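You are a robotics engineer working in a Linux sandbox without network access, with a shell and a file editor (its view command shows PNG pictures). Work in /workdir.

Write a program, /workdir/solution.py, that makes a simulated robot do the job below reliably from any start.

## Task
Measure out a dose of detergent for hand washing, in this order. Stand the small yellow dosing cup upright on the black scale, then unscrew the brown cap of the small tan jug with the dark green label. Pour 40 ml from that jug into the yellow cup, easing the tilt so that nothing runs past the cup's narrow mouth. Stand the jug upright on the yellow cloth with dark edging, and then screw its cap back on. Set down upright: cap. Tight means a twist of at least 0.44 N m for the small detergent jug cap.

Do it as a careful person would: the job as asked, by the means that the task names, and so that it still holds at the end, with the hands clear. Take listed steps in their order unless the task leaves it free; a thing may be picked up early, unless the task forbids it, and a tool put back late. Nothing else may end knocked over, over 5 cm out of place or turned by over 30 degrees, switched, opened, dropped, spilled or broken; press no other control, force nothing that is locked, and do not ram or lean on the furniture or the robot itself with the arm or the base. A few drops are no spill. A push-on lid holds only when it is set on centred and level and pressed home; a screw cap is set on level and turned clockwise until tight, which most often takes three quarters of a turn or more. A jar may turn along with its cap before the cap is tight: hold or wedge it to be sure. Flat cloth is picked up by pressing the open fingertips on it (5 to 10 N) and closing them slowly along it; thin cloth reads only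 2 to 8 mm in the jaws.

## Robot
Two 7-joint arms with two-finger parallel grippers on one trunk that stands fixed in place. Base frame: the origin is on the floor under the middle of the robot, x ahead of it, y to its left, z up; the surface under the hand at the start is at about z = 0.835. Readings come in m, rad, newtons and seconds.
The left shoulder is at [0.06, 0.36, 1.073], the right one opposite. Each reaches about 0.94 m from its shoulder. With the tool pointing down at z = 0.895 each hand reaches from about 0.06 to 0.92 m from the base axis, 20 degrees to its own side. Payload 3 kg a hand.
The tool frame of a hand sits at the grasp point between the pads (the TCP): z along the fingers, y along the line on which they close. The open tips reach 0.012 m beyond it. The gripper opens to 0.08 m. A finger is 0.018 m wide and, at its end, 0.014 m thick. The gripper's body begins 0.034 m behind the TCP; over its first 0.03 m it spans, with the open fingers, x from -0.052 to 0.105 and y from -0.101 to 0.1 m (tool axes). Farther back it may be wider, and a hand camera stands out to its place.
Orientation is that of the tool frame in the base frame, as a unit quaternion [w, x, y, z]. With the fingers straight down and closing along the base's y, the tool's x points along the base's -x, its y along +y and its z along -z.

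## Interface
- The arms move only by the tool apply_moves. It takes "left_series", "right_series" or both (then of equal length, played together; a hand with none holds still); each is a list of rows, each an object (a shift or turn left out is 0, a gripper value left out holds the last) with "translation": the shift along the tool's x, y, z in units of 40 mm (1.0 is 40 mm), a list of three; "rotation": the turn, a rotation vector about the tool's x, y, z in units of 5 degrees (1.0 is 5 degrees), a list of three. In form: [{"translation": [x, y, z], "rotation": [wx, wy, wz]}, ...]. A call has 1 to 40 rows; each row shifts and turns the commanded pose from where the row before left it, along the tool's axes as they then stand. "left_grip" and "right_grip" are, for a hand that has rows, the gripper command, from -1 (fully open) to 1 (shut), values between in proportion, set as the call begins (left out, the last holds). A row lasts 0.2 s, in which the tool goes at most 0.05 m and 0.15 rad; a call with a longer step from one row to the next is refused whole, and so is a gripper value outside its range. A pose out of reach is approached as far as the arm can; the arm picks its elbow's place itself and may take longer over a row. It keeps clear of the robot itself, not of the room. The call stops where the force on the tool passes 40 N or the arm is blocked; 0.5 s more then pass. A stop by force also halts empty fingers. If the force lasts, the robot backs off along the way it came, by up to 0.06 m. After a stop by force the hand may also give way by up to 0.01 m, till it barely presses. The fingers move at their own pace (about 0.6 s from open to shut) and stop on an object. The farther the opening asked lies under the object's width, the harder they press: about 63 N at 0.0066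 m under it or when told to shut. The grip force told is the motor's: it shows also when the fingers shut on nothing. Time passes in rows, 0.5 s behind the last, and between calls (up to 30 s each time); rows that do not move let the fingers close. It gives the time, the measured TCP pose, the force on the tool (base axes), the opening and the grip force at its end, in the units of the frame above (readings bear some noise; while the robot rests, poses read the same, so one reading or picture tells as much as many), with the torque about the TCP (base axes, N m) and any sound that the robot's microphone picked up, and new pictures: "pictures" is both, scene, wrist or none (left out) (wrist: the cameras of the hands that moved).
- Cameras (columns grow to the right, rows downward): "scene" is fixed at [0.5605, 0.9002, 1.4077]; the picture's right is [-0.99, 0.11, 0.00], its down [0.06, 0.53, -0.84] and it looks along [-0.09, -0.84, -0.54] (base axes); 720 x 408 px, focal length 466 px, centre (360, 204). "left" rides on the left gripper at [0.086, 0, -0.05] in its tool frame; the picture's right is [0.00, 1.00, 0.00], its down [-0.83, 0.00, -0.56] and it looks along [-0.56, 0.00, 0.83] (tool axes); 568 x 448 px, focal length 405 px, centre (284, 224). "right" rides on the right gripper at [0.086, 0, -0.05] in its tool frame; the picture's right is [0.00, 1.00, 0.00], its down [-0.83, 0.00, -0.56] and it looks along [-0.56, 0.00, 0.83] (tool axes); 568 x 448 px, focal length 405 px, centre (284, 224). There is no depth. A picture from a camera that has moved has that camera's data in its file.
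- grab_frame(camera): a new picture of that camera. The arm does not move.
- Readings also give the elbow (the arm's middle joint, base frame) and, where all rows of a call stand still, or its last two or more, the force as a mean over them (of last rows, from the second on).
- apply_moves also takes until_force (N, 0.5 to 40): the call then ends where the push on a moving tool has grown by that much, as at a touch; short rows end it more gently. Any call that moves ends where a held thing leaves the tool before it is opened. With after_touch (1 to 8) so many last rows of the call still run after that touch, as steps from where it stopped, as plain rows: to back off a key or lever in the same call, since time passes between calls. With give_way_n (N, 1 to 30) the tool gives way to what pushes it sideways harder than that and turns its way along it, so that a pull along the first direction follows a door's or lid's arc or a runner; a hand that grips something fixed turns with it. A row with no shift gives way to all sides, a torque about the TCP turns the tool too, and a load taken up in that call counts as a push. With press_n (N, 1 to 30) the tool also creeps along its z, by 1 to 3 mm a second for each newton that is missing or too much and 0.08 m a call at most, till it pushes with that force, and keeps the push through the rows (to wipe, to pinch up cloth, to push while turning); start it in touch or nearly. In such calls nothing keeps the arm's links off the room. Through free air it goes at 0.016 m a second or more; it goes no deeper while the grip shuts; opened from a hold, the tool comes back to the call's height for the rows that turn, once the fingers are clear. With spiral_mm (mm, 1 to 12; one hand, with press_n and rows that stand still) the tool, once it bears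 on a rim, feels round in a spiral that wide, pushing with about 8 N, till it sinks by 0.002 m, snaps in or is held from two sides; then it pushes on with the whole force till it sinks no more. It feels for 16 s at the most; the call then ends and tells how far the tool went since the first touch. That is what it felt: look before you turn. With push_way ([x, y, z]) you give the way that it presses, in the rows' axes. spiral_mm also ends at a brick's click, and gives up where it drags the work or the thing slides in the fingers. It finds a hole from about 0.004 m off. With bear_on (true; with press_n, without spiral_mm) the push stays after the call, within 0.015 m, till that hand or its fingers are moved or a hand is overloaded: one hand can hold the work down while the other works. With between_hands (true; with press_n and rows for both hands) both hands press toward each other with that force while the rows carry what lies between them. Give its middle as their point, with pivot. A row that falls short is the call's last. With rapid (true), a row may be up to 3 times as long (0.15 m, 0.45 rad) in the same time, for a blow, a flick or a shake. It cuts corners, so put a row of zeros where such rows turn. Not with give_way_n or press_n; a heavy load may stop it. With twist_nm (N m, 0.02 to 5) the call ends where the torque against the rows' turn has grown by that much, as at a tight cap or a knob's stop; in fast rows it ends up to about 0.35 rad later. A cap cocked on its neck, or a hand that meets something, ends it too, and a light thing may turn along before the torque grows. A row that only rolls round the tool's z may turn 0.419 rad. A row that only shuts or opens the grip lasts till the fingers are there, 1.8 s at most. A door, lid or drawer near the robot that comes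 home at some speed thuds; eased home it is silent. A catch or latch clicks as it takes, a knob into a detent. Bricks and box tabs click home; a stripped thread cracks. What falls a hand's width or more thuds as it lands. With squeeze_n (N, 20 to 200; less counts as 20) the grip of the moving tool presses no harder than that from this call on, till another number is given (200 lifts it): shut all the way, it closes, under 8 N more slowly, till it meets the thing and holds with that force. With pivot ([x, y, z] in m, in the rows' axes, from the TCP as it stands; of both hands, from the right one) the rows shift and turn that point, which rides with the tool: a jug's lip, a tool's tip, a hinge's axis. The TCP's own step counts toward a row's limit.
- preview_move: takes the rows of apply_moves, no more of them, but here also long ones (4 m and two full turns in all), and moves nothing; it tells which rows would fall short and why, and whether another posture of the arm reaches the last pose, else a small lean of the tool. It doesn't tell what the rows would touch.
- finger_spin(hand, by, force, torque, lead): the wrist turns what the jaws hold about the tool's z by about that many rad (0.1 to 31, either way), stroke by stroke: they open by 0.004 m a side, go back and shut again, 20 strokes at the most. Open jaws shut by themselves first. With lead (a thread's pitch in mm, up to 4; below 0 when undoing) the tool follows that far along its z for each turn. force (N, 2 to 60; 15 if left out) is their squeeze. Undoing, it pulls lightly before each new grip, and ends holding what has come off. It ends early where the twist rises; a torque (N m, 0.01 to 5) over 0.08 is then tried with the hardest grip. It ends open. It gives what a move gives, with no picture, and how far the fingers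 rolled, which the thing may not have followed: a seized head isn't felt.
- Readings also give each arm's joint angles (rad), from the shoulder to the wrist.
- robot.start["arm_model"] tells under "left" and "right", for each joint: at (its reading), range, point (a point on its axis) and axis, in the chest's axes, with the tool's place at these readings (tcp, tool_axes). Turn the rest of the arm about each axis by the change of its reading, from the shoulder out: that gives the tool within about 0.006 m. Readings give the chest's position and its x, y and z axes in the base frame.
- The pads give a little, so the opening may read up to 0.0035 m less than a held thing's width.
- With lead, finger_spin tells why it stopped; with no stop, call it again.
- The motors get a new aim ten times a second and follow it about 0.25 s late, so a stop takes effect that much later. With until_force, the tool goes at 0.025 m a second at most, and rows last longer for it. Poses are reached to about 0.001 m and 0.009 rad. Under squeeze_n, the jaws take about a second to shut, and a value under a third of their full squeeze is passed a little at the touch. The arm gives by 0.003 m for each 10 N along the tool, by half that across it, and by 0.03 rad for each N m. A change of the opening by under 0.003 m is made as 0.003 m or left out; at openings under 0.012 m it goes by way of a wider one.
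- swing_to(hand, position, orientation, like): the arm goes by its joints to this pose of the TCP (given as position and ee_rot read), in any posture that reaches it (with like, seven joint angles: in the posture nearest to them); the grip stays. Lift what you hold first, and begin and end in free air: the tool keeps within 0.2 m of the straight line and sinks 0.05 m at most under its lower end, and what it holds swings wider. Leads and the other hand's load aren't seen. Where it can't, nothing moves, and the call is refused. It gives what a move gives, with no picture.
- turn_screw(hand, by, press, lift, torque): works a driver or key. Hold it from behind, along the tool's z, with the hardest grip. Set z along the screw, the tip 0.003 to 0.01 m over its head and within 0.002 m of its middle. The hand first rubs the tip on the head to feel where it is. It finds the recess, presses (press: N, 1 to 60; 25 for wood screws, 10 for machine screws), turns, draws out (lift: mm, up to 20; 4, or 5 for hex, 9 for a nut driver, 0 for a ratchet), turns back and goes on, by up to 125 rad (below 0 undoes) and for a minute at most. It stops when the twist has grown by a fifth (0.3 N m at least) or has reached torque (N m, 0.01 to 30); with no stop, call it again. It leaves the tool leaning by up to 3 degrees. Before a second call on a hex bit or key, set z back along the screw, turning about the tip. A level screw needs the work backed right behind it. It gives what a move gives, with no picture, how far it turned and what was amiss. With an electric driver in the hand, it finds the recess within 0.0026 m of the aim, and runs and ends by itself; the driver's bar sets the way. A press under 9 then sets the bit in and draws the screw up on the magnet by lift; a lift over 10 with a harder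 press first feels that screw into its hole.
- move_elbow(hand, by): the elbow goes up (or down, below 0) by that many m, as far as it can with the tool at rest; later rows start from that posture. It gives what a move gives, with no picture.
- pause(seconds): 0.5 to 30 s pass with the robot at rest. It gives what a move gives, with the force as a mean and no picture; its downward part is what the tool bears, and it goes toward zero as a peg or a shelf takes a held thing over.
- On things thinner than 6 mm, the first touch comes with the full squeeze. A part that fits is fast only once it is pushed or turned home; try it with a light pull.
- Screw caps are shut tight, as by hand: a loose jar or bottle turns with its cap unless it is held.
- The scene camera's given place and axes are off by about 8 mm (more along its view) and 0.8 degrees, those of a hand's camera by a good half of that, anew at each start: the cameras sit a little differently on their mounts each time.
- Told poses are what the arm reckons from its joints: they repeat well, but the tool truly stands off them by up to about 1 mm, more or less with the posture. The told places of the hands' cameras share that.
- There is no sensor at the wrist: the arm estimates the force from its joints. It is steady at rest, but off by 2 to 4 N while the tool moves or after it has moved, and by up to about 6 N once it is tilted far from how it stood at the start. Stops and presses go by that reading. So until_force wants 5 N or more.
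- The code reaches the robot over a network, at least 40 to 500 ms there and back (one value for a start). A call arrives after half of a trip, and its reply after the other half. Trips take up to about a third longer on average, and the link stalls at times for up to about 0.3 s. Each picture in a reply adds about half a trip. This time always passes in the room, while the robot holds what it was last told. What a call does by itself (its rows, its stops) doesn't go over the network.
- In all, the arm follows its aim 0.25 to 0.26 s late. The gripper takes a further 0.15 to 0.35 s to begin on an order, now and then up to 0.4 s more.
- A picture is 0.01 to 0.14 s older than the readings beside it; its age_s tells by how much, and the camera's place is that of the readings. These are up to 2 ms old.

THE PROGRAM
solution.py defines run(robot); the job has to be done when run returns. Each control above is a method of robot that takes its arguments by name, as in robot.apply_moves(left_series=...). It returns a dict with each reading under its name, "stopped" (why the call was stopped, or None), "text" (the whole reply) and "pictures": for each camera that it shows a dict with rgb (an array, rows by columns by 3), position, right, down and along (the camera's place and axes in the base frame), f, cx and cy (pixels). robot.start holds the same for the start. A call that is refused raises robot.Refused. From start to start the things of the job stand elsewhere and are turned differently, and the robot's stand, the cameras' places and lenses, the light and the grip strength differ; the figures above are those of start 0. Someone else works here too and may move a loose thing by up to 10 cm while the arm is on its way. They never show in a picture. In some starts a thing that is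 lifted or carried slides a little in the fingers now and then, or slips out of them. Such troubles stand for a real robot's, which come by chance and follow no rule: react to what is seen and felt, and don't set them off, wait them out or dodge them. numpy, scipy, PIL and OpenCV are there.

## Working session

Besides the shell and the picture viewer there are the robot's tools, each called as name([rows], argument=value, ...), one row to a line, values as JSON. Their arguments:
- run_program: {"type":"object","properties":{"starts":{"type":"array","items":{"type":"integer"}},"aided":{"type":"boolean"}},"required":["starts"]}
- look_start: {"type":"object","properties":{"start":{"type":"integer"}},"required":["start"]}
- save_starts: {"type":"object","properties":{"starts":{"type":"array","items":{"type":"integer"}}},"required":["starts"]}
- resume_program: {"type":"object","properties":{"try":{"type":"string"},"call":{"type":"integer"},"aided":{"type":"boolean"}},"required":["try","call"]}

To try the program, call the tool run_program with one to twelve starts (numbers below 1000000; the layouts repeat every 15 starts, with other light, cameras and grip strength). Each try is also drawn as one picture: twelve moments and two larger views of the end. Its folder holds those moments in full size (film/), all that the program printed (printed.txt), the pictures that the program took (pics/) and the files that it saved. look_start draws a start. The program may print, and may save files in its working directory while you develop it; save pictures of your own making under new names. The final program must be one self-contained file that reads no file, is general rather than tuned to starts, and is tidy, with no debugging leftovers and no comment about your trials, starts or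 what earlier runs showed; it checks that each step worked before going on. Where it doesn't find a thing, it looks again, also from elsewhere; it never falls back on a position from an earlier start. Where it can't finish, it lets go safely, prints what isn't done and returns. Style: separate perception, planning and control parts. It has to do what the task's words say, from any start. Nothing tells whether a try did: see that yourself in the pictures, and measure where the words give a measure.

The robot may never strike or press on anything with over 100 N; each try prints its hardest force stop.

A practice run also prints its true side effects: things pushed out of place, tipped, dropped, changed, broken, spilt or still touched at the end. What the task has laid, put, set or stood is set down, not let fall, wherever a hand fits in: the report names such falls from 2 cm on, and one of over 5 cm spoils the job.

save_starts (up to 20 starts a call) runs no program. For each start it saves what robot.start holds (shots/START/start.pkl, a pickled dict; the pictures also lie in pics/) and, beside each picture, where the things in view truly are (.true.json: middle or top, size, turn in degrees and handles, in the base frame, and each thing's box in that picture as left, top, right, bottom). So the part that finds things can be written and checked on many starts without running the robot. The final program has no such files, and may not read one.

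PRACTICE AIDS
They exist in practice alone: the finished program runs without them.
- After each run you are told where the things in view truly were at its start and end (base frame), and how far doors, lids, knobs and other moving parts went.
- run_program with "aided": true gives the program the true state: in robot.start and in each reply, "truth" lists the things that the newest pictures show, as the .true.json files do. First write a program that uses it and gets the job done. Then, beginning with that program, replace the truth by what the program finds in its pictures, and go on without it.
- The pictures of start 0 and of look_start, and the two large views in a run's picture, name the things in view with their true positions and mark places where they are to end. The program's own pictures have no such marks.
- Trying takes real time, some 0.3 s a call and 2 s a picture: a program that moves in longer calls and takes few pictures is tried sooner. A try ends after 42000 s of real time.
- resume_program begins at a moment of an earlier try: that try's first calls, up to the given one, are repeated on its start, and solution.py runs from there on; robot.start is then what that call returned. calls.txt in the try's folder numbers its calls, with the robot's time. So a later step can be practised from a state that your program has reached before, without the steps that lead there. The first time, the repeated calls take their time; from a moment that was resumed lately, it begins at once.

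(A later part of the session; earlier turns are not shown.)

```bash
cd /workdir/dev; cat p2_view.py p3_find.py p4_read.py
```

```text
# ============================================================================ perception


class Camera:
    """A hand's camera: how it truly sits on its mount, and what colour it gives to the counter."""

    def __init__(self):
        self.mount = Pose()
        self.white = np.ones(3)

    def calibrate(self, views):
        """Learn both from pictures of the same still scene that were taken with open jaws."""
        self.white = np.median([counter_colour(view.rgb) for view in views], axis=0)
        features = [sift_features(view) for view in views]
        pairs = [(views[i], views[j], *match_features(features[i], features[j])) for i, j in combinations(range(len(views)), 2)]
        weights = np.concatenate([pair[4] for pair in pairs])
        pads = pad_outline(views)
        spread = np.repeat([0.006, 0.008], 3)

        def ray_gaps():
            gaps, depths = [], []
            for first, second, a, b, _ in pairs:
                A, B = first.pose, second.pose
                a, b = a @ A.R.T, b @ B.R.T
                normal = np.cross(a, b)
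                size = np.maximum(np.linalg.norm(normal, axis=1), 1e-6)
                gaps.append(normal @ (B.p - A.p) / size)
                depths.append(np.sum(np.cross(B.p - A.p, b) * normal, axis=1) / size**2)
            return np.concatenate(gaps), np.concatenate(depths)

        def misfit(x, used, noise):
            self.mount = Pose(x[:3], exp_rot(x[3:]))
            into_camera = (CAMERA_ON_TOOL @ self.mount).inv()
            marks = [np.diag(views[0].pixels(into_camera(PAD_MARKS * [1, side, 1]))) - seen for side, seen in pads]
            return np.concatenate([(ray_gaps()[0] * weights)[used] / noise, x / spread, *np.repeat(marks, 4, axis=0) / 4])

        x, self.mount = np.zeros(6), Pose()
        for gate, noise in ((0.03, 0.004), (0.005, 0.0015), (0.0025, 0.001)):
            gaps, depths = ray_gaps()
            used = (np.abs(gaps) < gate) & (depths > 0.1) & (depths < 0.9)
            x = least_squares(misfit, x, loss="soft_l1", x_scale=spread, args=(used, noise)).x
            self.mount = Pose(x[:3], exp_rot(x[3:]))


def counter_colour(rgb):
    """Colour of the bright but not burnt-out half of a picture, scaled to a mean of one."""
    pixels = rgb[:320:4, ::4].reshape(-1, 3).astype(float)
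    pixels = pixels[pixels.max(1) < 250]
    colour = np.median(pixels[pixels.min(1) >= np.percentile(pixels.min(1), 55)], axis=0)
    return colour / colour.mean()


def sift_features(view):
    points, descriptors = cv2.SIFT_create(contrastThreshold=0.015, enable_precise_upscale=True).detectAndCompute(
        cv2.cvtColor(view.rgb, cv2.COLOR_RGB2GRAY), cv2.erode(view.uncovered().astype(np.uint8), np.ones((61, 61))))
    rays = view.rays_in_camera(np.array([point.pt for point in points]))
    return rays, np.sqrt(descriptors / descriptors.sum(1, keepdims=True)), np.array([point.size for point in points])


def match_features(a, b):
    """Rays to the features that two pictures share, and a weight that falls with the feature's size."""
    matches = [best for best, second in cv2.BFMatcher().knnMatch(a[1], b[1], k=2) if best.distance < 0.8 * second.distance]
    i, j = np.array([m.queryIdx for m in matches], int), np.array([m.trainIdx for m in matches], int)
    return a[0][i], b[0][j], 5 / np.maximum(5, np.maximum(a[2][i], b[2][j]))


def pad_outline(views):
    """Innermost column and top row of each black finger pad: the patches that are dark in every picture."""
    brightest = np.max([view.rgb.max(2) / np.percentile(view.rgb.max(2), 85) for view in views], axis=0)
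    dark = cv2.morphologyEx((brightest < 0.55).astype(np.uint8), cv2.MORPH_OPEN, np.ones((5, 5)))
    dark[:280] = 0
    _, labels, stats, middles = cv2.connectedComponentsWithStats(dark)
    found = []
    for side in (-1, 1):
        areas = stats[1:, cv2.CC_STAT_AREA] * (side * (middles[1:, 0] - dark.shape[1] / 2) > 0)
        if areas.size and areas.max() > 1500:
            rows, columns = np.nonzero(labels == 1 + areas.argmax())
            found.append((side, np.array([side * np.sort(side * columns)[15], np.sort(rows)[30]])))
    return found


class View:
    """One picture of a hand's camera."""

    def __init__(self, picture, camera, gap):
        self.rgb, self.f, self.camera = np.ascontiguousarray(picture["rgb"]), picture["f"], camera
        self.gap = gap
        self.covered = []  # outlines of things that are known to stand in front
        self.centre = np.array([picture["cx"], picture["cy"]]) - 0.5
        axes = np.column_stack([picture["right"], picture["down"], picture["along"]])
        self.told = Pose(picture["position"], Rotation.from_matrix(axes).as_matrix())
        self.maps = {}

    @property
    def pose(self):
        return self.told @ self.camera.mount

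    def pixels(self, in_camera):
        return self.centre + self.f * in_camera[..., :2] / np.maximum(in_camera[..., 2:], 0.005)

    def project(self, points):
        return self.pixels(self.pose.inv()(points))

    def shows(self, points, margin=4):
        pixels = self.project(points)
        return np.all((pixels > margin) & (pixels < np.array(self.rgb.shape[1::-1]) - margin), axis=-1)

    def rays_in_camera(self, pixels):
        rays = np.c_[(pixels - self.centre) / self.f, np.ones(len(pixels))]
        return rays / np.linalg.norm(rays, axis=1, keepdims=True)

    def sample(self, image, points):
        """The image's values at a grid of points in the room."""
        return cv2.remap(image, self.project(points).astype(np.float32), None, cv2.INTER_LINEAR)

    @cached_property
    def tones(self):
        """Red less green, green less blue, and green: of the roots of the white-balanced channels."""
        rgb = cv2.GaussianBlur(self.rgb.astype(np.float32), (0, 0), 0.9)
        red, green, blue = cv2.split(np.sqrt(rgb / self.camera.white.astype(np.float32)))
        return cv2.merge([red - green, green - blue, green])

    def likeness(self, colour):
        """Map from -1 (another colour) to 1 (this colour); 0 where the picture can't tell."""
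        if colour not in self.maps:
            like = np.clip(np.min(COLOURS[colour](*cv2.split(self.tones)), axis=0), -1, 1)
            like[(self.rgb[..., 0] > 252) & (self.tones[..., 1] > 0.6) & (colour != "cloth")] = 0
            like[self.rgb.min(2) > 240] = -1
            if colour == "jug":
                beside = cv2.dilate((like > 0.5).astype(np.uint8), np.ones((61, 61))) > 0
                like = np.where(beside, np.maximum(like, np.minimum(self.likeness("label"), 0.5)), like)
            contours, _ = cv2.findContours((like > 0).astype(np.uint8), cv2.RETR_EXTERNAL, cv2.CHAIN_APPROX_SIMPLE)
            enclosed = cv2.drawContours(np.zeros(like.shape, np.uint8), contours, -1, 1, cv2.FILLED) > 0
            like[enclosed] = np.maximum(like[enclosed], 0.2)
            self.maps[colour] = like
        return self.maps[colour] * self.uncovered()

    def outlines(self, shape, pose):
        into_camera = self.pose.inv() @ pose
        return [cv2.convexHull(self.pixels(into_camera(part)).astype(np.float32))[:, 0] for part in shape]

    def cover(self, shape, pose):
        """Disregard what lies behind this shape."""
        self.covered += self.outlines([part.mean(0) + 1.12 * (part - part.mean(0)) for part in shape], pose)

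    def uncovered(self):
        finger = FINGER + [0, self.gap / 2, 0]
        fingers = self.outlines([finger, finger * [1, -1, 1]], self.told @ CAMERA_ON_TOOL.inv())
        return paint(fingers + self.covered, self.rgb.shape[:2]) == 0


def paint(outlines, size):
    mask = np.zeros(size, np.uint8)
    for outline in outlines:
        cv2.fillConvexPoly(mask, np.round(outline * 16).astype(np.int32), 1, shift=4)
    return mask


# ---------------------------------------------------------------------------- finding things

# How far a pose may be off: shifts, and turns in rad. IN_JAWS is in the tool's axes, the others in the base's.
STANDS_ROUND = np.array([0.03, 0.03, 0, 0, 0, 0])
STANDS_TURNED = np.array([0.03, 0.03, 0, 0, 0, 0.4])
STANDS_LEANING = np.array([0.03, 0.03, 0.006, 0.08, 0.08, 0.4])
LIES_ANYHOW = np.array([0.03, 0.03, 0.012, 0.2, 0.2, 0.4])
SITS_ON_NECK = np.array([0.006, 0.006, 0.008, 0.1, 0.1, 0])
IN_JAWS = np.array([0.006, 0.002, 0.006, 0.02, 0.1, 0.02])
LEAST_MERIT = 0.5
NEAR_REACH = 5  # pixels
EDGE_TRUST = 6.0  # a whole outline weighs as much as this many marks that are each good to a pixel


def outline_points(view, look, pose):
    """Points along a thing's visible outline, in its own frame, with their outward normals in the picture."""
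    into_camera, covers = view.pose.inv() @ pose, []
    for colour, shape in look.items():
        covers.append(view.outlines(shape, pose))
        for index, part in enumerate(shape):
            pixels = view.pixels(into_camera(part))
            hull = cv2.convexHull(pixels.astype(np.float32), returnPoints=False)[:, 0]
            hull = np.r_[hull, hull[0]]
            sides = np.diff(pixels[hull], axis=0)
            lengths = np.maximum(np.linalg.norm(sides, axis=1), 1e-6)
            run = np.r_[0, np.cumsum(lengths)]
            marks = np.arange(0, run[-1], max(5, run[-1] / 150))
            points = np.column_stack([np.interp(marks, run, part[hull, k]) for k in range(3)])
            normals = (sides[:, ::-1] * [1, -1] / lengths[:, None])[np.searchsorted(run, marks, "right") - 1]
            others = sum(covers[:-1], []) + covers[-1][:index] + covers[-1][index + 1:]
            hidden = (paint(others, view.rgb.shape[:2]) > 0) | ~view.uncovered()
            outside = view.pixels(into_camera(points)) + 2 * normals
            seen = cv2.remap((~hidden).astype(np.uint8), outside[None].astype(np.float32), None, cv2.INTER_NEAREST)[0] > 0
            if seen.any():
                yield colour, points[seen], normals[seen]


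def steps_along(image, pixels, normals, reach, width):
    """At each whole offset along the normals, the image's mean just inside less its mean just outside."""
    offsets = np.arange(-reach - width, reach + width) + 0.5
    lines = cv2.remap(image, (pixels[:, None] + offsets[:, None] * normals[:, None]).astype(np.float32), None, cv2.INTER_LINEAR,
                      borderMode=cv2.BORDER_REPLICATE)
    total = np.cumsum(np.concatenate([0 * lines[:, :1], lines], axis=1), axis=1)
    return (2 * total[:, width:-width] - total[:, :-2 * width] - total[:, 2 * width:]) / width


def nearest_edges(view, colour, pixels, normals, reach):
    """Along each normal, how far off the thing's edge lies, and whether there is one.

    From afar the edge is where the colour ends. Near by it is the sharpest change of tone, since sheen pales the rims.
    """
    fall = steps_along(view.likeness(colour), pixels, normals, reach, 4)
    if reach > NEAR_REACH:
        strength = fall / 1.15
    else:
        change = np.linalg.norm(steps_along(view.tones, pixels, normals, reach, 2) * [3, 3, 1], axis=2)
        strength = np.sqrt(change / 0.7) * np.clip(1 + 0.5 * fall, 0.3, 1.5)
    offsets = np.arange(-reach, reach + 1)
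    best = np.argmax(strength * (1 - 0.2 * np.abs(offsets) / reach), axis=1)
    peak = strength[np.arange(len(best)), best]
    weights = np.maximum(strength - 0.8 * peak[:, None], 0) * (np.abs(offsets - offsets[best, None]) <= 2) + 1e-9
    return weights @ offsets / weights.sum(1), peak > 1


def coloured_share(views, look, pose):
    """Of what the pictures show within the thing's outline, the share that has the thing's colours."""
    good = total = 0
    for view in views:
        free = view.uncovered()
        for colour, shape in look.items():
            inside = free & (paint(view.outlines(shape, pose), free.shape) > 0)
            good, total, free = good + np.sum(view.likeness(colour)[inside] >= 0), total + inside.sum(), free & ~inside
    return good / max(total, 300)


def fit(views, look, pose, spread, pivot=None):
    """Move a thing till its outline lies on its edges in the pictures. Gives the pose and its merit, from 0 to 1."""
    free, pivot = spread > 0, pivot or Pose(pose.p)

    def moved(x):
        change = np.zeros(6)
        change[free] = x * spread[free]
        return pivot @ Pose(change[:3], exp_rot(change[3:])) @ pivot.inv() @ pose

    def misses(x):
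        now = moved(x)
        return np.concatenate([np.sum(view.project(now(points)) * normals, axis=1) - goals for view, points, normals, goals in edges])

    x = np.zeros(free.sum())
    for reach in (22, 12, 8, 5, 4):
        edges, count = [], 0
        for view in views:
            for colour, points, normals in outline_points(view, look, moved(x)):
                pixels = view.project(moved(x)(points))
                offsets, sharp = nearest_edges(view, colour, pixels, normals, reach)
                edges.append((view, points[sharp], normals[sharp], (np.sum(pixels * normals, axis=1) + offsets)[sharp]))
                count += len(points)
        if sum(len(edge[1]) for edge in edges) < 12:
            return pose, 0.0
        for _ in range(5):
            miss = misses(x)
            slopes = np.column_stack([(misses(x + 1e-3 * unit) - miss) / 1e-3 for unit in np.eye(len(x))])
            weighted = slopes.T * EDGE_TRUST / len(miss) / (1 + (miss / (0.45 * reach))**2)
            x = x - np.linalg.solve(weighted @ slopes + np.eye(len(x)), weighted @ miss + x)
    return moved(x), np.sum(np.abs(misses(x)) < 2.5) / max(count, 30) * coloured_share(views, look, moved(x))


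def confirm(views, look, pose, spread, pivot=None):
    """The pose of a thing made exact, or None if it isn't about there."""
    seen, merit = fit(views, look, pose, spread, pivot)
    return seen if merit >= LEAST_MERIT and seen.gap(pose)[0] < 0.02 else None


def has_slid(seen, expected):
    """Whether a thing in the jaws is farther off than the hand's own camera may err."""
    distance, angle = seen.gap(expected)
    return distance > 0.006 or angle > 5


def level_spread(thing, pose):
    """How a thing can be moved over a level without a change in how it rests."""
    return STANDS_ROUND if thing.is_round and abs(pose.R[2, 2]) > 0.95 else STANDS_TURNED


def probe_score(views, look, rest, places, yaws, within=1.0):
    """For each place and yaw, how well points inside the thing fall on its colours."""
    score = np.zeros((len(places), len(yaws)))
    for colour, shape in look.items():
        probes = rest(np.vstack([part.mean(0) + share * (part - part.mean(0))[::step] for part in shape
                                 for share, step in ((0.85, 1 + len(part) // 12), (0.45, 1 + len(part) // 7))]))
        probes = probes[np.hypot(probes[:, 0], probes[:, 1]) < within]
        for view in views if len(probes) else []:
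            likeness = view.likeness(colour)
            for k, yaw in enumerate(yaws):
                score[:, k] += view.sample(likeness, places[:, None] + probes @ turn(UP, yaw).T).mean(1)
    return score


def likely_poses(views, thing, rest, level, around, radius):
    """The few poses within a square about a place in which a thing that rests so would best match the colours."""
    steps = np.arange(-radius, radius + 1e-6, 0.006)
    places = np.array([[around[0] + a, around[1] + b, level] for a in steps for b in steps])
    score = probe_score(views, thing.look, rest, places, [0], within=0.024)[:, 0]
    yaws = np.arange(0, 360, 10) if level_spread(thing, rest) is STANDS_TURNED else np.zeros(1)
    found = []
    while len(found) < 6 and score.max() > 0:
        distance = np.linalg.norm(places - places[score.argmax()], axis=1)
        near = places[distance < 0.02]
        turned = probe_score(views, thing.look, rest, near, yaws)
        for _ in yaws[:2]:
            i, k = np.unravel_index(turned.argmax(), turned.shape)
            found.append((turned[i, k], standing(near[i], level, yaws[k]) @ rest))
            turned[:, np.abs(wrap(yaws - yaws[k])) < 45] = -np.inf
        score[distance < 0.03] = 0
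    found.sort(key=lambda item: -item[0])
    return [pose for value, pose in found[:3] if value > 0.5 * found[0][0]]


def find(views, thing, around, radius):
    """Pose of a thing within a square about a place, or None. What the hands take may also lie on the scale, or lean."""
    levels = [COUNTER_Z, COUNTER_Z + SCALE_HEIGHT] if thing.grip else [COUNTER_Z]
    fits = [fit(views, thing.look, pose, level_spread(thing, pose)) for rest, level in product(thing.rests, levels)
            for pose in likely_poses(views, thing, rest, level, around, radius)]
    fits.sort(key=lambda result: -result[1])
    if thing.grip:
        leaning = [fit(views, thing.look, pose, LIES_ANYHOW) for pose, _ in fits[:3]]
        fits += [(pose, 0.9 * merit) for pose, merit in leaning]
    pose, merit = max(fits, key=lambda result: result[1], default=(None, 0))
    return pose if merit >= LEAST_MERIT else None


def find_cloth(views, around, radius):
    """The yellow cloth with dark edging within a square about a place, or None."""
    step = 0.003
    steps = np.arange(-radius, radius, step)
    grid = np.stack(np.meshgrid(around[0] + steps, around[1] + steps, [CLOTH_Z], indexing="ij"), -1)[:, :, 0]
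    yellow, black = (np.max([view.sample(view.likeness(colour), grid) for view in views], axis=0) > 0.3 for colour in ("cloth", "black"))
    count, labels = cv2.connectedComponents(cv2.morphologyEx(yellow.astype(np.uint8), cv2.MORPH_OPEN, np.ones((7, 7))))
    for face in sorted((labels == k for k in range(1, count)), key=np.sum, reverse=True):
        edging = ~yellow & (cv2.dilate(face.astype(np.uint8), np.ones((5, 5))) > 0)
        if face.sum() * step**2 > 0.005 and black[edging].mean() > 0.35:
            return Cloth(grid[face])
    return None


# ---------------------------------------------------------------------------- reading the scale

# The display's type at one character per millimetre: the ten digits and "g", each 12 wide.
TYPE = """
|   .:+++:.      .:+:.     ..:++::.    .:++++:.        :++:.  .:+++++++:.   .:+++:.   ++###+++++:  .:++++:.    .::++:..              |
|  :######+.   .+###+.    .:######+.  .+######+.      .+##+.  :########+.  :+#####+.  ##########: .+######+:  .+######:.             |
| .+##++###:  :+####+.    :###+++##:. +###+++##+.    .+###+.  :##+::::..  .+##+++##:. ::::::+###: +##+:::##+. :###++##+:             |
| +##:  .+#+. +#####+.    +##:  .+#+: ###:  .+#+:    :####+.  :++.        :##:  .:+:.       .+#+. +##.   +##: ##+.  .+#+.   ..:.  ...|
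| +#+.   +#+: :..:+#+.    :+:.   +#+: ::.    +#+:   .+####+.  +#+.        +#+.             .:#+.  +#+.   :##: ##+.   +#+:  :+###+++++|
| ##+.   +##:    .+#+.          .+#+:       .+#+:  .:##++#+.  :#+:..:..   +#+.             :##+   +##:  .+#+: ##+.   :##: :+########+|
| ##+.   +##:    .+#+.         .:##:.     .:+#+:   :++::+#+.  :#######+.  +##+++++:       .+#+:   .:#++++#+:  ##+.   +##: +##+. .+##+|
| ##+.   +##:    .+#+.         :##+.     :###+.   .++: .:#+.  +########+. +########:.    .:##:.    .+#####:   +#+:  :+##: +##:   .+#+|
| ##+.   +##:    .+#+.       .:##+:      :####:.  :++   :#+.  :++:...+##: +##+:::##+:    .+#+.    .:##+++#+:  :+########: +##:   .+#+|
| ##+.   :##:    .+#+.      .+##+.        .:+##+. ++:   :++.         :##: ##+.   :##:    :##+.    +##:  .+#+:  :+######+: +#+:   .+#+|
| ##+.   :#+:    .+#+.     .+##+.            :##: ##+::++#+:.        :+#+ +#+.   :##:   .:##:     ##+.   :##+   .....:++: +#+:   .+#+|
| +#+.   :#+:    .+#+.    .:##+.      ::.    :+#: ##########+ ...    :+#: +#+.   :++:   .+#+.     ##+.   :+#+        :++: +##:   .+#+|
| :++.  .+#+.    .:++.    ++#+.       ##+.   :#+: :::::++##+: +++.   :++: :++.   :#+:   :+#:.     +#+.   :+#+ :::.  .++:. +##:.  :+#+|
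| .+#++++#+:  ...:+##:::. +##+::::::. +##+::++#+:      .:++.  +##+:::+#+. .:#++::+#+.  .:##:      +##+:.:+#+: :+#+::+#+:  :+#+::++##+|
|  :+#####:.  +#########+ +#########: .+######+:.      .:++.  .+######+.   .+#####+.   .+##:      .:######+:. .:#####+:.  .:+###+++++|
|   .:++::.   :++++:::::: :+++++:::::  .:++++:.         .::.   .:++++:.     .:+++:.    .:+:.       .:++++:.    .:+++:.      .:::.:+++|
|                                                                                                                                .++:|
|                                                                                                                         .:::   .++:|
|                                                                                                                         :+#++:++++.|
|                                                                                                                          .:+##+++. |
"""
INK = " .:+#"
DOTS_PER_MM = 2
DIGITS_LEFT_MM = (18, 30.2, 42.4)  # units, tens and hundreds, from the "g"


def display_ink(view, scale):
    """The display squared up by its own corners, as darkness against its background."""
    half = np.round(DISPLAY_HALF[::-1] * 1000 * DOTS_PER_MM).astype(int)
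    slack, rim = 10 * DOTS_PER_MM, 2 * DOTS_PER_MM
    across, up = (np.arange(n + slack - 0.5, -n - slack, -1) / 1000 / DOTS_PER_MM for n in half)
    grid = np.stack(np.meshgrid(up, across, [SCALE_HEIGHT], indexing="ij"), -1)[:, :, 0]
    picture = view.sample(view.rgb[..., 1].astype(np.float32), scale(grid))
    blank = np.pad(np.ones(2 * half[::-1], np.float32), rim)
    left, top = cv2.minMaxLoc(cv2.matchTemplate(np.sqrt(picture), blank, cv2.TM_CCOEFF_NORMED))[3]
    picture = picture[top:top + blank.shape[0], left:left + blank.shape[1]]
    ground = cv2.GaussianBlur(cv2.morphologyEx(cv2.GaussianBlur(picture, (0, 0), 1), cv2.MORPH_CLOSE, np.ones((15, 15))), (0, 0), 2)
    lit = np.argwhere(picture > 0.6 * ground[3 * rim:-3 * rim].mean(0).clip(0.8 * np.median(ground)))[:, ::-1]
    ways = np.array([[-1, -1], [1, -1], [1, 1], [-1, 1]])
    corners = lit[np.argsort(lit @ ways.T, axis=0)[-3:]].mean(0) if len(lit) > 100 else half + ways * half
    warp = cv2.getPerspectiveTransform(np.float32(corners), np.float32(half + ways * (half - 1.5) - 0.5))
    ink = cv2.warpPerspective(np.clip(1 - picture / np.maximum(ground, 1), 0, 1), warp, tuple(2 * half))
    return ink[3:-3, rim:-rim]


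class DisplayReader:
    def __init__(self):
        sheet = np.array([[INK.index(c) for c in line.strip("|")] for line in TYPE.split("\n")[1:-1]], np.float32)
        glyphs = [cv2.resize(glyph, None, fx=DOTS_PER_MM, fy=DOTS_PER_MM) for glyph in np.hsplit(sheet, 11)]
        blurs = (0.1, 0.5, 0.9)
        self.samples = [(k, cv2.GaussianBlur(glyph, (0, 0), blur * DOTS_PER_MM)) for k, glyph in enumerate(glyphs) for blur in blurs]
        self.digits, self.unit = self.samples[:-len(blurs)], self.samples[-len(blurs):]

    @staticmethod
    def best_match(ink, samples):
        """Score, column and row, and number of the glyph that fits best."""
        return max((*cv2.minMaxLoc(cv2.matchTemplate(ink, sample, cv2.TM_CCOEFF_NORMED))[1::2], k) for k, sample in samples)

    def read(self, view, scale):
        """Grams shown, or None where the picture isn't clear."""
        if not view.shows(scale(DISPLAY[0])).all():
            return None
        (height, width), slack = self.unit[0][1].shape, 2 * DOTS_PER_MM
        ink = np.pad(display_ink(view, scale), ((2 * slack, 2 * slack), (50 * DOTS_PER_MM, slack)))
        score, (left, top), _ = self.best_match(ink[slack:-slack, ink.shape[1] * 2 // 3:], self.unit)
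        text = ""
        for start in np.round(ink.shape[1] * 2 // 3 + left - np.array(DIGITS_LEFT_MM) * DOTS_PER_MM).astype(int):
            cell = ink[top:top + height + 2 * slack, start - slack:start + width + slack]
            if cell[:, 2 * slack:-2 * slack].max() < 0.4 * ink.max():
                break
            digit_score, _, digit = self.best_match(cell, self.digits)
            score, text = min(score, digit_score), str(digit) + text
        return int(text) if text and score > 0.72 else None
```

```bash
cd /workdir/dev; cat p5_plan.py
```

```text
# ============================================================================ planning

SHOULDERS = {"left": np.array([0.06, 0.36, 1.073]), "right": np.array([0.06, -0.36, 1.073])}
PARKED = {"left": Pose([0.42, 0.58, 1.2], tool_axes(0)), "right": Pose([0.42, -0.34, 1.24], tool_axes(0))}
EASY_AZIMUTH = {"left": -15, "right": 25}
CLEAR_Z = COUNTER_Z + 0.26  # a hand above this passes over the jug, even with the cup in its jaws

# Pictures that cover the counter in front of the arms: point looked at, azimuth, dip, distance.
OVERVIEW = {
    "right": [((0.55, 0.05, 0.88), -35, 98, 0.42), ((0.56, 0.11, 0.92), 10, 103, 0.42),
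              ((0.53, 0.16, 0.89), 40, 85, 0.44), ((0.50, 0.28, 0.84), 65, 94, 0.42)],
    "left": [((0.53, 0.36, 0.84), 45, 90, 0.43), ((0.53, 0.42, 0.84), 0, 100, 0.44), ((0.53, 0.32, 0.84), -35, 88, 0.48),
             ((0.56, 0.16, 0.93), -60, 100, 0.42), ((0.56, 0.18, 0.93), -5, 105, 0.42)],
}
WORKSPACE = (0.55, 0.28), 0.38  # middle and half width
SEARCH_PLACES = {"left": [(0.55, 0.25), (0.55, 0.45), (0.55, 0.7), (0.55, 0.0)], "right": [(0.55, 0.25), (0.55, 0.05), (0.55, -0.15), (0.55, 0.45)]}

SIDE_GRIP = Pose([-0.0175, 0, FLANK_GRIP.z], tool_axes(0, 20))  # on the jug's flanks, from the side without the handle

# The jug's yaw at each of its stations, and the heading of the pour from the handle's.
OPENING_YAW, WAITING_YAW, POURING_YAW, RESTING_YAW, POUR_HEADING = -85, -75, -110, -70, 55
POUR_POINT = 0.013 * heading(POUR_HEADING) + 0.157 * UP  # where the stream leaves the jug
JUG_POINTS = solid(JUG)
RIGHTS_ITSELF = 22  # the lean from which cup and cap safely rock onto their feet


def overreach(side, tool):
    """How far the wrist would lie beyond the arm's easy reach."""
    wrist = tool.inv()(SHOULDERS[side]) + [0, 0, 0.21]
    return max(0, np.hypot(wrist[2], np.linalg.norm(wrist[:2]) - 0.088) - 0.695)


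def within_reach(side, tool):
    """The pose, drawn toward the shoulder if need be."""
    return tool.shifted(-1.2 * overreach(side, tool) * heading(bearing(tool.p - SHOULDERS[side])))


def azimuth_range(side, place):
    """How far the wrist turns a downward tool at a place."""
    return bearing(place.p - SHOULDERS[side]) + np.array({"left": (-180, 85), "right": (-85, 180)}[side])


def unwrapped(azimuth, low, high):
    return (low + high) / 2 + wrap(azimuth - (low + high) / 2)


# ---------------------------------------------------------------------------- where to look from

def camera_at(target, azimuth, dip, distance):
    """Tool pose from which the hand's camera looks at a point."""
    camera = Pose(R=tool_axes(azimuth, dip)) @ CAMERA_ON_TOOL
    return Pose(np.asarray(target) - distance * camera.R[:, 2] - camera.p, tool_axes(azimuth, dip))


def looks_around(side, place, over_load):
    """Tool poses for pictures of one place from three sides; over a load in the jaws, the camera aims farther ahead."""
    poses = [camera_at([*place[:2], COUNTER_Z + 0.06], EASY_AZIMUTH[side] + offset, dip, 0.37) for offset, dip in ((50, 92), (0, 108), (-50, 92))]
    return [within_reach(side, pose @ Pose(R=turn([0, 1, 0], -12 * over_load))) for pose in poses]


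def looks_at_neck(jug):
    """Poses of the right tool over the jug, for pictures of its neck from two sides."""
    return [within_reach("right", on_axis(jug, SHUT_JUG_GRIP.z + height, azimuth)) for height, azimuth in ((0.11, 65), (0.08, 5))]


def watching_poses(scale):
    """Tool poses from which the right camera sees display, cup and jug at once; the closest come first."""
    target = scale([0.05, 0.02, 0.075])
    return [camera_at(target, *choice) for choice in ((85, 62, 0.32), (90, 55, 0.34), (75, 66, 0.35))]


# ---------------------------------------------------------------------------- where things go

def beside_scale(scale, ahead, left, yaw=0.0):
    return standing(scale([SCALE_MIDDLE + ahead, left, 0]), COUNTER_Z, yaw)


def off_cloth(wanted, cloth, clearance):
    """The place nearest to the one wanted that leaves this much room to the cloth."""
    places = [wanted.shifted([dx, dy, 0]) for dx, dy in product(np.arange(-0.02, 0.051, 0.01), np.arange(-0.05, 0.061, 0.01))]
    return min(places, key=lambda place: place.apart(wanted) + 5 * max(0, clearance - cloth.distance(place.p)))


def opening_place(scale, cloth):
    """Where the jug stands for opening: in both hands' reach, between the scale and the cloth."""
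    return off_cloth(beside_scale(scale, -0.05, -0.25, OPENING_YAW), cloth, 0.11)


def cap_place(scale, cloth):
    """Where the cap waits: in both hands' reach, and well back from the counter's edge."""
    hover = within_reach("right", Pose(beside_scale(scale, 0.05, -0.29).p + 0.16 * UP, tool_axes(0)))
    return off_cloth(standing(hover.p, COUNTER_Z), cloth, 0.055)


def cap_aside(cloth):
    """Where the right hand holds the cap while the jug is carried."""
    return at_clear_height("right", Pose(cloth.p + [0.05, -0.14, 0], tool_axes(5)))


def waiting_place(scale):
    """Where the jug hangs ready for pouring."""
    return beside_scale(scale, -0.05, 0.18, WAITING_YAW)


def resting_place(cloth):
    """The jug with its heavy end well inside the soft edge of the cloth."""
    return standing(cloth.p + 0.016 * heading(RESTING_YAW), CLOTH_Z, RESTING_YAW)


def stands_at(pose, place, within=0.03):
    return pose.apart(place) < within and abs(pose.p[2] - place.p[2]) < 0.008 and pose.lean < 7


# ---------------------------------------------------------------------------- how to grip, carry and put down

class Room:
    """Where a hand has room: over the front of the counter, clear of the things on it and of the clutter round them."""

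    def __init__(self, scale, cloth, things):
        self.into_scale = beside_scale(scale, 0, 0, scale.yaw).inv()
        self.right_end = self.into_scale(cloth.p)[1] - 0.15
        self.things = cKDTree(np.vstack([thing.pose(solid(thing.shape)) for thing in things] + [np.zeros((1, 3))]))

    def crowding(self, *tools):
        """A cost that sets in as the open hand comes near anything, and is 9 or more where it touches."""
        points = np.vstack([tool(HAND) for tool in tools])
        x, y, z = self.into_scale(points).T
        gaps_and_margins = [
            (self.things.query(points, distance_upper_bound=0.035)[0], 0.035),
            (np.max([np.abs(x) - SCALE_HALF[0], np.abs(y) - SCALE_HALF[1], z - SCALE_HEIGHT], axis=0), 0.004),
            (z, 0.002),
            (SCALE_HALF[0] + 0.135 - x, 0.035),  # bottles and a wall cabinet at the back
            (np.maximum(SCALE_HALF[0] + 0.015 - x, z - 0.036), 0.008),  # low things in front of those
            (np.maximum(y - self.right_end, z - 0.16), 0.02),  # a spray can beyond the cloth
        ]
        return sum(9 * max(0, 1 - gaps.min() / margin) ** 2 for gaps, margin in gaps_and_margins)

    def is_open_between(self, start, goal):
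        """Whether the hand can go straight from one pose to the other without more crowding than at the ends."""
        between = [start.shifted(share * (goal.p - start.p)) for share in np.linspace(0.1, 0.9, 9)]
        return start.gap(goal)[1] < 10 and self.crowding(*between) < self.crowding(start, goal) + 1


def backed_off(tool, distance):
    return tool @ Pose([0, 0, -distance])


def is_low(tool):
    return bool(tool(HAND)[:, 2].min() < CLEAR_Z - 0.005)


def at_clear_height(side, tool):
    return within_reach(side, tool.raised(CLEAR_Z - tool(HAND)[:, 2].min())) if is_low(tool) else tool


def on_axis(pose, height, azimuth, held=Pose(R=tool_axes(0))):
    """Tool pose that puts the TCP, or the foot of what is held, on a thing's axis and in line with it."""
    R = exp_rot(swing_between(tool_axes(azimuth) @ held.R[:, 2], pose.R[:, 2])) @ tool_axes(azimuth)
    return Pose(pose(height * UP) - R @ held.p, R)


def righting_dip(thing, in_hand):
    """The dip at which a held thing stands as near upright as the counter lets the hand go, and the lean that is left."""
    ups = np.array([tool_axes(0, dip)[2] for dip in range(180)])
    room = (HAND @ ups.T).min(0) - (in_hand(np.vstack(thing.shape)) @ ups.T).min(0)
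    leans = np.where(room > 0.003, np.degrees(np.arccos(np.clip(ups @ in_hand.R[:, 2], -1, 1))), 180)
    return leans.argmin(), leans.min()


def plan_pick(thing, side, room):
    """Tool pose that grips the cup or the cap, however it lies, so that it can then be stood up best; and its cost."""
    axis, pose = thing.pose.R[:, 2], thing.pose
    low, high = azimuth_range(side, pose)
    azimuths = EASY_AZIMUTH[side] + np.arange(-270, 271, 15) if abs(axis[2]) > 0.95 else bearing(axis) + np.arange(-360, 361, 180)
    azimuths = azimuths[(low <= azimuths) & (azimuths <= high)]
    points = pose(np.vstack(thing.shape))
    grip_point = pose.p + (thing.grip.z if axis[2] > -0.95 else np.ptp(points[:, 2]) - thing.grip.z) * axis

    def gripping(azimuth, dip):
        tool = Pose(grip_point, tool_axes(azimuth, dip))
        return tool.raised(max(0, points[:, 2].min() + 0.003 - tool(OPEN_FINGERS)[:, 2].min()))

    def cost(choice):
        tool = gripping(*choice)
        way = [backed_off(tool, distance) for distance in (0, 0.05, 0.11)]
        crowding = room.crowding(*way) + 200 * max(overreach(side, pose) for pose in way)
        lean = righting_dip(thing, tool.inv() @ pose)[1]
        second_go = lean / 10 if lean <= RIGHTS_ITSELF else 5
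        return crowding + second_go + abs(choice[1] - 90) / 40 + abs(choice[0] - EASY_AZIMUTH[side]) / 200

    best = min(product(azimuths, range(66, 115, 4 if len(azimuths) < 4 else 12)), key=cost)
    return gripping(*best), cost(best)


def plan_put(thing, place, side, room):
    """Tool pose that stands the held cup or cap on a place. If the grip doesn't allow that, it is laid there for a better one."""
    dip, lean = righting_dip(thing, thing.in_holder)
    wanted, held_dip = tool_angles(thing.holder.pose)
    outward, (low, high) = bearing(place.p - SHOULDERS[side]), azimuth_range(side, place)
    if lean > RIGHTS_ITSELF and thing.pose.lean < 135:
        wanted, dip = wanted + outward - bearing(-thing.pose.R[:, 2]), held_dip
    elif dip < 75:
        wanted = EASY_AZIMUTH[side]
    azimuths = [np.clip(unwrapped(wanted, low, high), low, high), *np.arange(low, high, 15)]
    if dip > 115:  # the arm tips the fingers that far only to its sides
        azimuths = outward + {"left": 1, "right": -1}[side] * np.array([-120, -105, -135, 80])

    def putting(azimuth):
        held = Pose(R=tool_axes(azimuth, dip)) @ thing.in_holder
        return Pose(place.p - [*held.p[:2], held(np.vstack(thing.shape))[:, 2].min()], tool_axes(azimuth, dip))

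    def cost(azimuth):
        tool = putting(azimuth)
        return room.crowding(tool, backed_off(tool, 0.07)) + 200 * overreach(side, tool) + abs(azimuth - azimuths[0]) / 100

    return putting(min(azimuths, key=cost))


def jug_swing(azimuth, jug, goal):
    """Of the jug's turn to a goal, either way round, the part that the left wrist can make from this azimuth."""
    wanted, azimuth = wrap(goal.yaw - jug.yaw), unwrapped(azimuth, *azimuth_range("left", jug))
    swings = [np.clip(azimuth + way, *azimuth_range("left", goal)) - azimuth for way in (wanted, wanted - np.copysign(360, wanted))]
    return min(swings, key=lambda swing: abs(wrap(wanted - swing)))


def plan_top_grip(jug, goal, room):
    """Tool pose that takes the jug by its top so that the wrist can then turn it to its goal."""
    def cost(azimuth):
        wanted = goal.yaw - jug.pose.yaw
        swing = jug_swing(azimuth, jug.pose, goal)
        strain = abs(swing) + max(abs(azimuth + 45), abs(azimuth + swing + 45))
        return room.crowding(on_axis(jug.pose, jug.grip.z, azimuth)) + abs(wrap(wanted - swing)) / 15 + strain / 200

    return on_axis(jug.pose, jug.grip.z, min(np.arange(*azimuth_range("left", jug.pose), 10), key=cost))


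def approach_along(grip):
    """The poses to look from on the way to a grip, and those of the last stretch."""
    return [backed_off(grip, 0.11), backed_off(grip, 0.04)], [backed_off(grip, 0.036), grip]


def approach_flanks(jug):
    """The same for the grip on the jug's flanks."""
    grip = jug @ SIDE_GRIP
    high = jug @ Pose(SIDE_GRIP.p + [-0.09, 0, 0.17], tool_axes(0, 65))
    return [high], [backed_off(grip, 0.07).raised(0.01), backed_off(grip, 0.04), grip]


def flanks_are_open(jug, room):
    return abs(wrap(jug.yaw + 91)) < 29 and room.crowding(*approach_flanks(jug)[1]) < 9


def jug_route(start, goal, cup):
    """Poses of the upright jug that lead to above a goal: low over the counter, and past the cup in front of it."""
    z = COUNTER_Z + 0.052
    lane = [standing([cup.p[0] - 0.084, np.clip(end.p[1], cup.p[1] - 0.25, cup.p[1] + 0.12)], z, -90) for end in (start, goal)]
    return [standing(start.p, z, start.yaw), *(lane if start.apart(goal) > 0.05 else []), standing(goal.p, z, goal.yaw)]


def pouring_tool(tilt, cup, scale, jug_in_hand):
    """Tool pose for a tilt of the jug: it swings in from its waiting place, and pours into the cup from as low as is safe."""
    share = eased(min(tilt / Dosing.FIRST_TILT, 1))
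    yaw = WAITING_YAW + share * (POURING_YAW - WAITING_YAW)
    R = turn(np.cross(UP, heading(yaw + POUR_HEADING)), tilt) @ turn(UP, yaw)
    jug = Pose(share * cup.p + (1 - share) * waiting_place(scale)(POUR_POINT) - R @ POUR_POINT, R)
    tool = jug @ jug_in_hand.inv()
    points = np.vstack([jug(JUG_POINTS), tool(HAND)])
    off_cup = np.linalg.norm(points[:, :2] - cup.p[:2], axis=1) - CUP_RADIUS - 0.01
    off_scale = np.max(np.abs(scale.inv()(points)[:, :2] - [SCALE_MIDDLE, 0]) - SCALE_HALF, axis=1) - 0.01
    floor = np.max([np.full(len(points), COUNTER_Z + 0.018), cup.p[2] + CUP_HEIGHT + 0.016 - np.maximum(off_cup, 0) * 2,
                    COUNTER_Z + SCALE_HEIGHT + 0.023 - np.maximum(off_scale, 0)], axis=0)
    return tool.raised(np.max(floor - points[:, 2]))


def tilt_steps(tilts):
    """The tilts, one a row, that lead from the first of these through the others: gently, but quickly back to stop a stream."""
    steps = []
    for start, goal in zip(tilts, tilts[1:]):
        count = np.ceil(abs(goal - start) / (7 if Dosing.FIRST_TILT <= goal < start else 2.6))
        steps += list(np.linspace(start, goal, 1 + max(1, int(count)))[1:])
    return steps


def eased(share):
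    return share**2 * (3 - 2 * share)


def rows_between(start, goal, pace, roll_near=0.0):
    """Rows for apply_moves along a straight line. The tool rolls the way round that comes nearest to roll_near, in rad."""
    relative = start.R.T @ goal.R
    swing = swing_between(UP, relative[:, 2])
    roll = np.radians(Pose(R=exp_rot(-swing) @ relative).yaw)
    roll += 2 * np.pi * np.round((roll_near - roll) / (2 * np.pi))
    count = max(np.linalg.norm(goal.p - start.p) / pace.step, np.degrees(np.hypot(np.linalg.norm(swing), roll)) / pace.angle, 1)
    shares = eased(np.linspace(0, 1, int(np.ceil(1.5 * count)) + 1)) if pace.eased else np.linspace(0, 1, int(np.ceil(count)) + 1)
    poses = [Pose(start.p + s * (goal.p - start.p), start.R @ exp_rot(s * swing) @ exp_rot(s * roll * UP)) for s in shares]
    steps = [a.inv() @ b for a, b in zip(poses, poses[1:])]
    return [{"translation": (s.p / 0.04).tolist(), "rotation": (np.degrees(log_rot(s.R)) / 5).tolist()} for s in steps]


# ---------------------------------------------------------------------------- how far to tilt

class Dosing:
    """Chooses the jug's tilts from the weights read so far, in grams.

    Most of the dose runs in as a thin stream. The rest is added by dips, which end by themselves. So is what follows a
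    stall, since a stream that has stalled may come again with a gush.
    """

    FIRST_TILT, LAST_TILT, EASE_BACK, STALL = 50.0, 100.0, 5.0, 1.6
    BY_DIPS = 6  # grams

    def __init__(self, dose, empty):
        self.dose, self.empty = dose, empty
        self.tilt, self.poured, self.gain = self.FIRST_TILT, 0, 0.0
        self.flow_tilt, self.flow_poured = self.LAST_TILT, 0  # when the cup was last seen to fill

    @property
    def is_over(self):
        return self.poured >= self.dose - 1 or self.tilt >= self.LAST_TILT

    @property
    def is_stalled(self):
        return self.tilt > self.flow_tilt + self.STALL

    @property
    def wants_stream(self):
        """Whether there is room for a stream, with what is still on its way into the cup."""
        return self.poured + 1.5 * self.gain < self.dose - self.BY_DIPS and not self.is_stalled and not self.is_over

    @property
    def rest_tilt(self):
        """A tilt at which nothing runs."""
        return max(min(self.tilt, self.flow_tilt) - self.EASE_BACK, self.FIRST_TILT)

    def is_plausible(self, weight):
        """A leap in the weight is a misread display, a touch or a gush: each calls for a halt."""
        return weight is not None and -2 <= weight - self.empty - self.poured <= 9

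    def note(self, weight, at_rest=False):
        poured = weight - self.empty
        self.gain, self.poured = 0.0 if at_rest else 0.5 * self.gain + 0.5 * max(poured - self.poured, 0), poured
        if poured >= self.flow_poured + 2:
            self.flow_tilt, self.flow_poured = self.tilt, poured

    def fall_back(self):
        """The pour is to go on from a little short of where it was."""
        self.tilt = max(self.tilt - 2, self.FIRST_TILT)

    def next_tilt(self):
        good_gain = np.clip((self.dose - self.poured) / 8, 0.6, 2.5)
        if self.poured <= 0:
            self.tilt += 0.8
        elif self.gain < 0.6 * good_gain:
            self.tilt += 0.25
        elif self.gain > 2 * good_gain:
            self.tilt -= 0.5
        return self.tilt

    def next_dip(self):
        """The tilts of a dip; in a stall it doesn't dwell."""
        return [self.tilt] * (1 if self.is_stalled else 4) + [self.rest_tilt]

    def note_dip(self, weight):
        gain = weight - self.empty - self.poured
        if self.is_stalled and gain >= 2:
            self.tilt = max(self.tilt - 0.6 * gain, self.flow_tilt)
        elif gain < 2:
            self.tilt += 0.5 if gain < 1 else 0.2
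        self.note(weight, at_rest=True)
```

```bash
cd /workdir/dev; cat p6_ctl.py
```

```text
# ============================================================================ control

# A pace: metres and degrees a row at the most, and whether to ease in and out.
Pace = namedtuple("Pace", "step angle eased")
FREE, NEAR, TOUCH = Pace(0.045, 8, False), Pace(0.02, 6, False), Pace(0.004, 1, False)
CARRY, BRIMFUL, TILTING = Pace(0.03, 8, True), Pace(0.025, 4, True), Pace(0.03, 8, False)
WRIST_MIDDLE = -0.785  # rad, the middle of the last joint's range
WRIST_SENSE = {"left": -1, "right": 1}  # how that joint runs as the tool rolls


class Trouble(Exception):
    """Something didn't work out; the step may be tried again."""


class FellShort(Trouble):
    """A hand didn't get to its goal."""


class Arm:
    """One arm with its gripper and its camera."""

    def __init__(self, robot, side):
        self.robot, self.side, self.readings = robot, side, robot.start
        self.camera = Camera()
        self.goal = self.pose  # of the last rows
        self.held = self.grip = self.held_gap = None

    def reading(self, name):
        return self.readings[f"{self.side}_{name}"]

    @property
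    def pose(self):
        return Pose(self.reading("position"), Rotation.from_quat(np.roll(self.reading("ee_rot"), -1)).as_matrix())

    @property
    def gap(self):
        return self.reading("finger_gap")

    def command(self, control, **arguments):
        """Call the robot, and make sure that what is held is still there."""
        try:
            self.readings = getattr(self.robot, control)(**arguments)
        except self.robot.Refused as refusal:
            raise Trouble(f"the robot refused {control}: {refusal}")
        stopped = self.readings["stopped"] or ""
        if self.held and (self.gap < self.held_gap - 0.008 or f"({self.side} hand): the held thing left" in stopped):
            lost = self.held
            self.note_hold(None)
            lost.located = False
            raise Trouble(f"the {lost.name} slipped out of the {self.side} hand")
        return stopped

    def play(self, rows, **options):
        """Play rows, as far as the arm reaches; gives why they were stopped, if they were."""
        for first in range(0, len(rows), 40):
            stopped = self.command("apply_moves", **{f"{self.side}_series": rows[first:first + 40]}, **options)
            if stopped or any("out of reach" in name for name in self.readings):
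                return stopped
        return ""

    def follow(self, poses, pace, start=None, unwind=None, **options):
        """Go through poses in straight lines. On the line to the pose unwind, the wrist rolls toward its middle."""
        rows, self.goal = [], poses[-1]
        for here, there in zip([start or self.pose, *poses], poses):
            rows += rows_between(here, there, pace, self.roll_to_middle(there) if there is unwind else 0)
        return self.play(rows, **options)

    def roll_to_middle(self, goal):
        """The tool's roll in rad that would leave the wrist in the middle of its range at this goal."""
        sweep = wrap(bearing(goal.p - SHOULDERS[self.side]) - bearing(self.pose.p - SHOULDERS[self.side]))
        return np.radians(sweep) * goal.R[2, 2] - WRIST_SENSE[self.side] * (self.reading("joint angles")[6] - WRIST_MIDDLE)

    def move(self, *poses, pace=NEAR, within=0.004, unwind=None):
        """Go through poses and make sure of the last."""
        for _ in range(3):
            stopped = self.follow(poses, pace, unwind=unwind)
            distance, angle = self.pose.gap(poses[-1])
            if distance < within and angle < 2 or stopped or distance > 0.02 or angle > 10:
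                break
            poses, pace, unwind = poses[-1:], NEAR, None
        if distance > 0.006 or angle > 3:
            raise FellShort(f"the {self.side} hand stopped {1000 * distance:.0f} mm and {angle:.0f} degrees short. {stopped}")

    def travel(self, goal):
        """Go to a pose by way of the free room over the things."""
        if self.pose.gap(goal)[0] < 0.004 and self.pose.gap(goal)[1] < 2:
            return
        over = at_clear_height(self.side, goal)
        rise, sink = [at_clear_height(self.side, self.pose)] * is_low(self.pose), [goal] * is_low(goal)
        self.move(*rise, over, *sink, pace=CARRY if self.held else FREE, unwind=over)

    def park(self):
        self.travel(PARKED[self.side])

    def wait(self, seconds):
        self.command("pause", seconds=seconds)

    def look(self):
        """A picture from here. It also tells if a held thing has slid in the jaws; what that hides is disregarded."""
        view = View(self.robot.grab_frame(camera=self.side)["pictures"][self.side], self.camera, self.gap)
        if self.held:
            seen = confirm([view], self.held.look, self.held.pose, IN_JAWS, self.pose)
            if seen and has_slid(seen, self.held.pose):
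                self.held.pose = seen
            view.cover(self.held.shape, self.held.pose)
        return view

    def look_from(self, pose):
        """A picture from this pose, or from as near to it as the arm gets."""
        with suppress(FellShort):
            self.travel(pose)
        return self.look()

    def ease_to(self, pose, force=8):
        """Go slowly over a stretch that has to be free; gives whether it was."""
        for _ in range(2):
            self.follow([pose], TOUCH, until_force=force)
            if self.pose.gap(pose)[0] < 0.004:
                return True
        return False

    def lower(self, onto, force=6):
        """Go down to a pose, and past it if need be, till what is held bears on something. An early stop is tested anew."""
        for again in range(5):
            before = self.pose
            if not self.follow([onto.raised(-0.025)], TOUCH, until_force=force):
                break
            if self.pose.p[2] < onto.p[2] + 0.004 or again and self.pose.gap(before)[0] < 0.003:
                return
        raise Trouble(f"the {self.held.name} found nothing to stand on")

    def shut_on(self, name, way, grip):
        """Go the last stretch to a grip and shut the jaws."""
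        if len(way) > 1:
            self.move(*way[:-1], within=0.002)
        if not self.ease_to(way[-1]):
            raise Trouble(f"the {self.side} hand met something on its way to the {name}")
        self.play([{}], **{f"{self.side}_grip": 1}, squeeze_n=grip.squeeze)
        if not grip.narrowest < self.gap < grip.widest:
            raise Trouble(f"the {self.side} jaws shut to {1000 * self.gap:.0f} mm, which isn't the {name}")

    def take(self, thing, way, grip):
        thing.located = False
        self.shut_on(thing.name, way, grip)
        thing.located = True
        self.note_hold(thing, grip)

    def note_hold(self, thing, grip=None):
        if self.held:
            self.held.pass_to(None)
        self.held, self.grip, self.held_gap = thing, grip, self.gap
        if thing:
            thing.pass_to(self)

    def open(self):
        self.note_hold(None)
        if self.gap < 0.075:
            self.play([{}], **{f"{self.side}_grip": -1})

    def withdraw(self):
        """Let go, draw back along the fingers and rise into the free room."""
        self.open()
        if is_low(self.pose):
            azimuth, dip = tool_angles(self.pose)
            back = backed_off(self.pose, 0.07)
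            if self.follow([back, at_clear_height(self.side, Pose(back.p, tool_axes(azimuth, np.clip(dip, 65, 115))))], NEAR):
                raise Trouble(f"the {self.side} hand met something as it withdrew")

    def put_down(self):
        """Set what is held on whatever is under it."""
        if self.held:
            self.lower(self.pose.raised(COUNTER_Z - self.held.pose.p[2]))
        self.withdraw()

    def spin(self, by_rad, torque, lead_mm):
        return self.command("finger_spin", hand=self.side, by=by_rad, force=60, torque=torque, lead=lead_mm)
```

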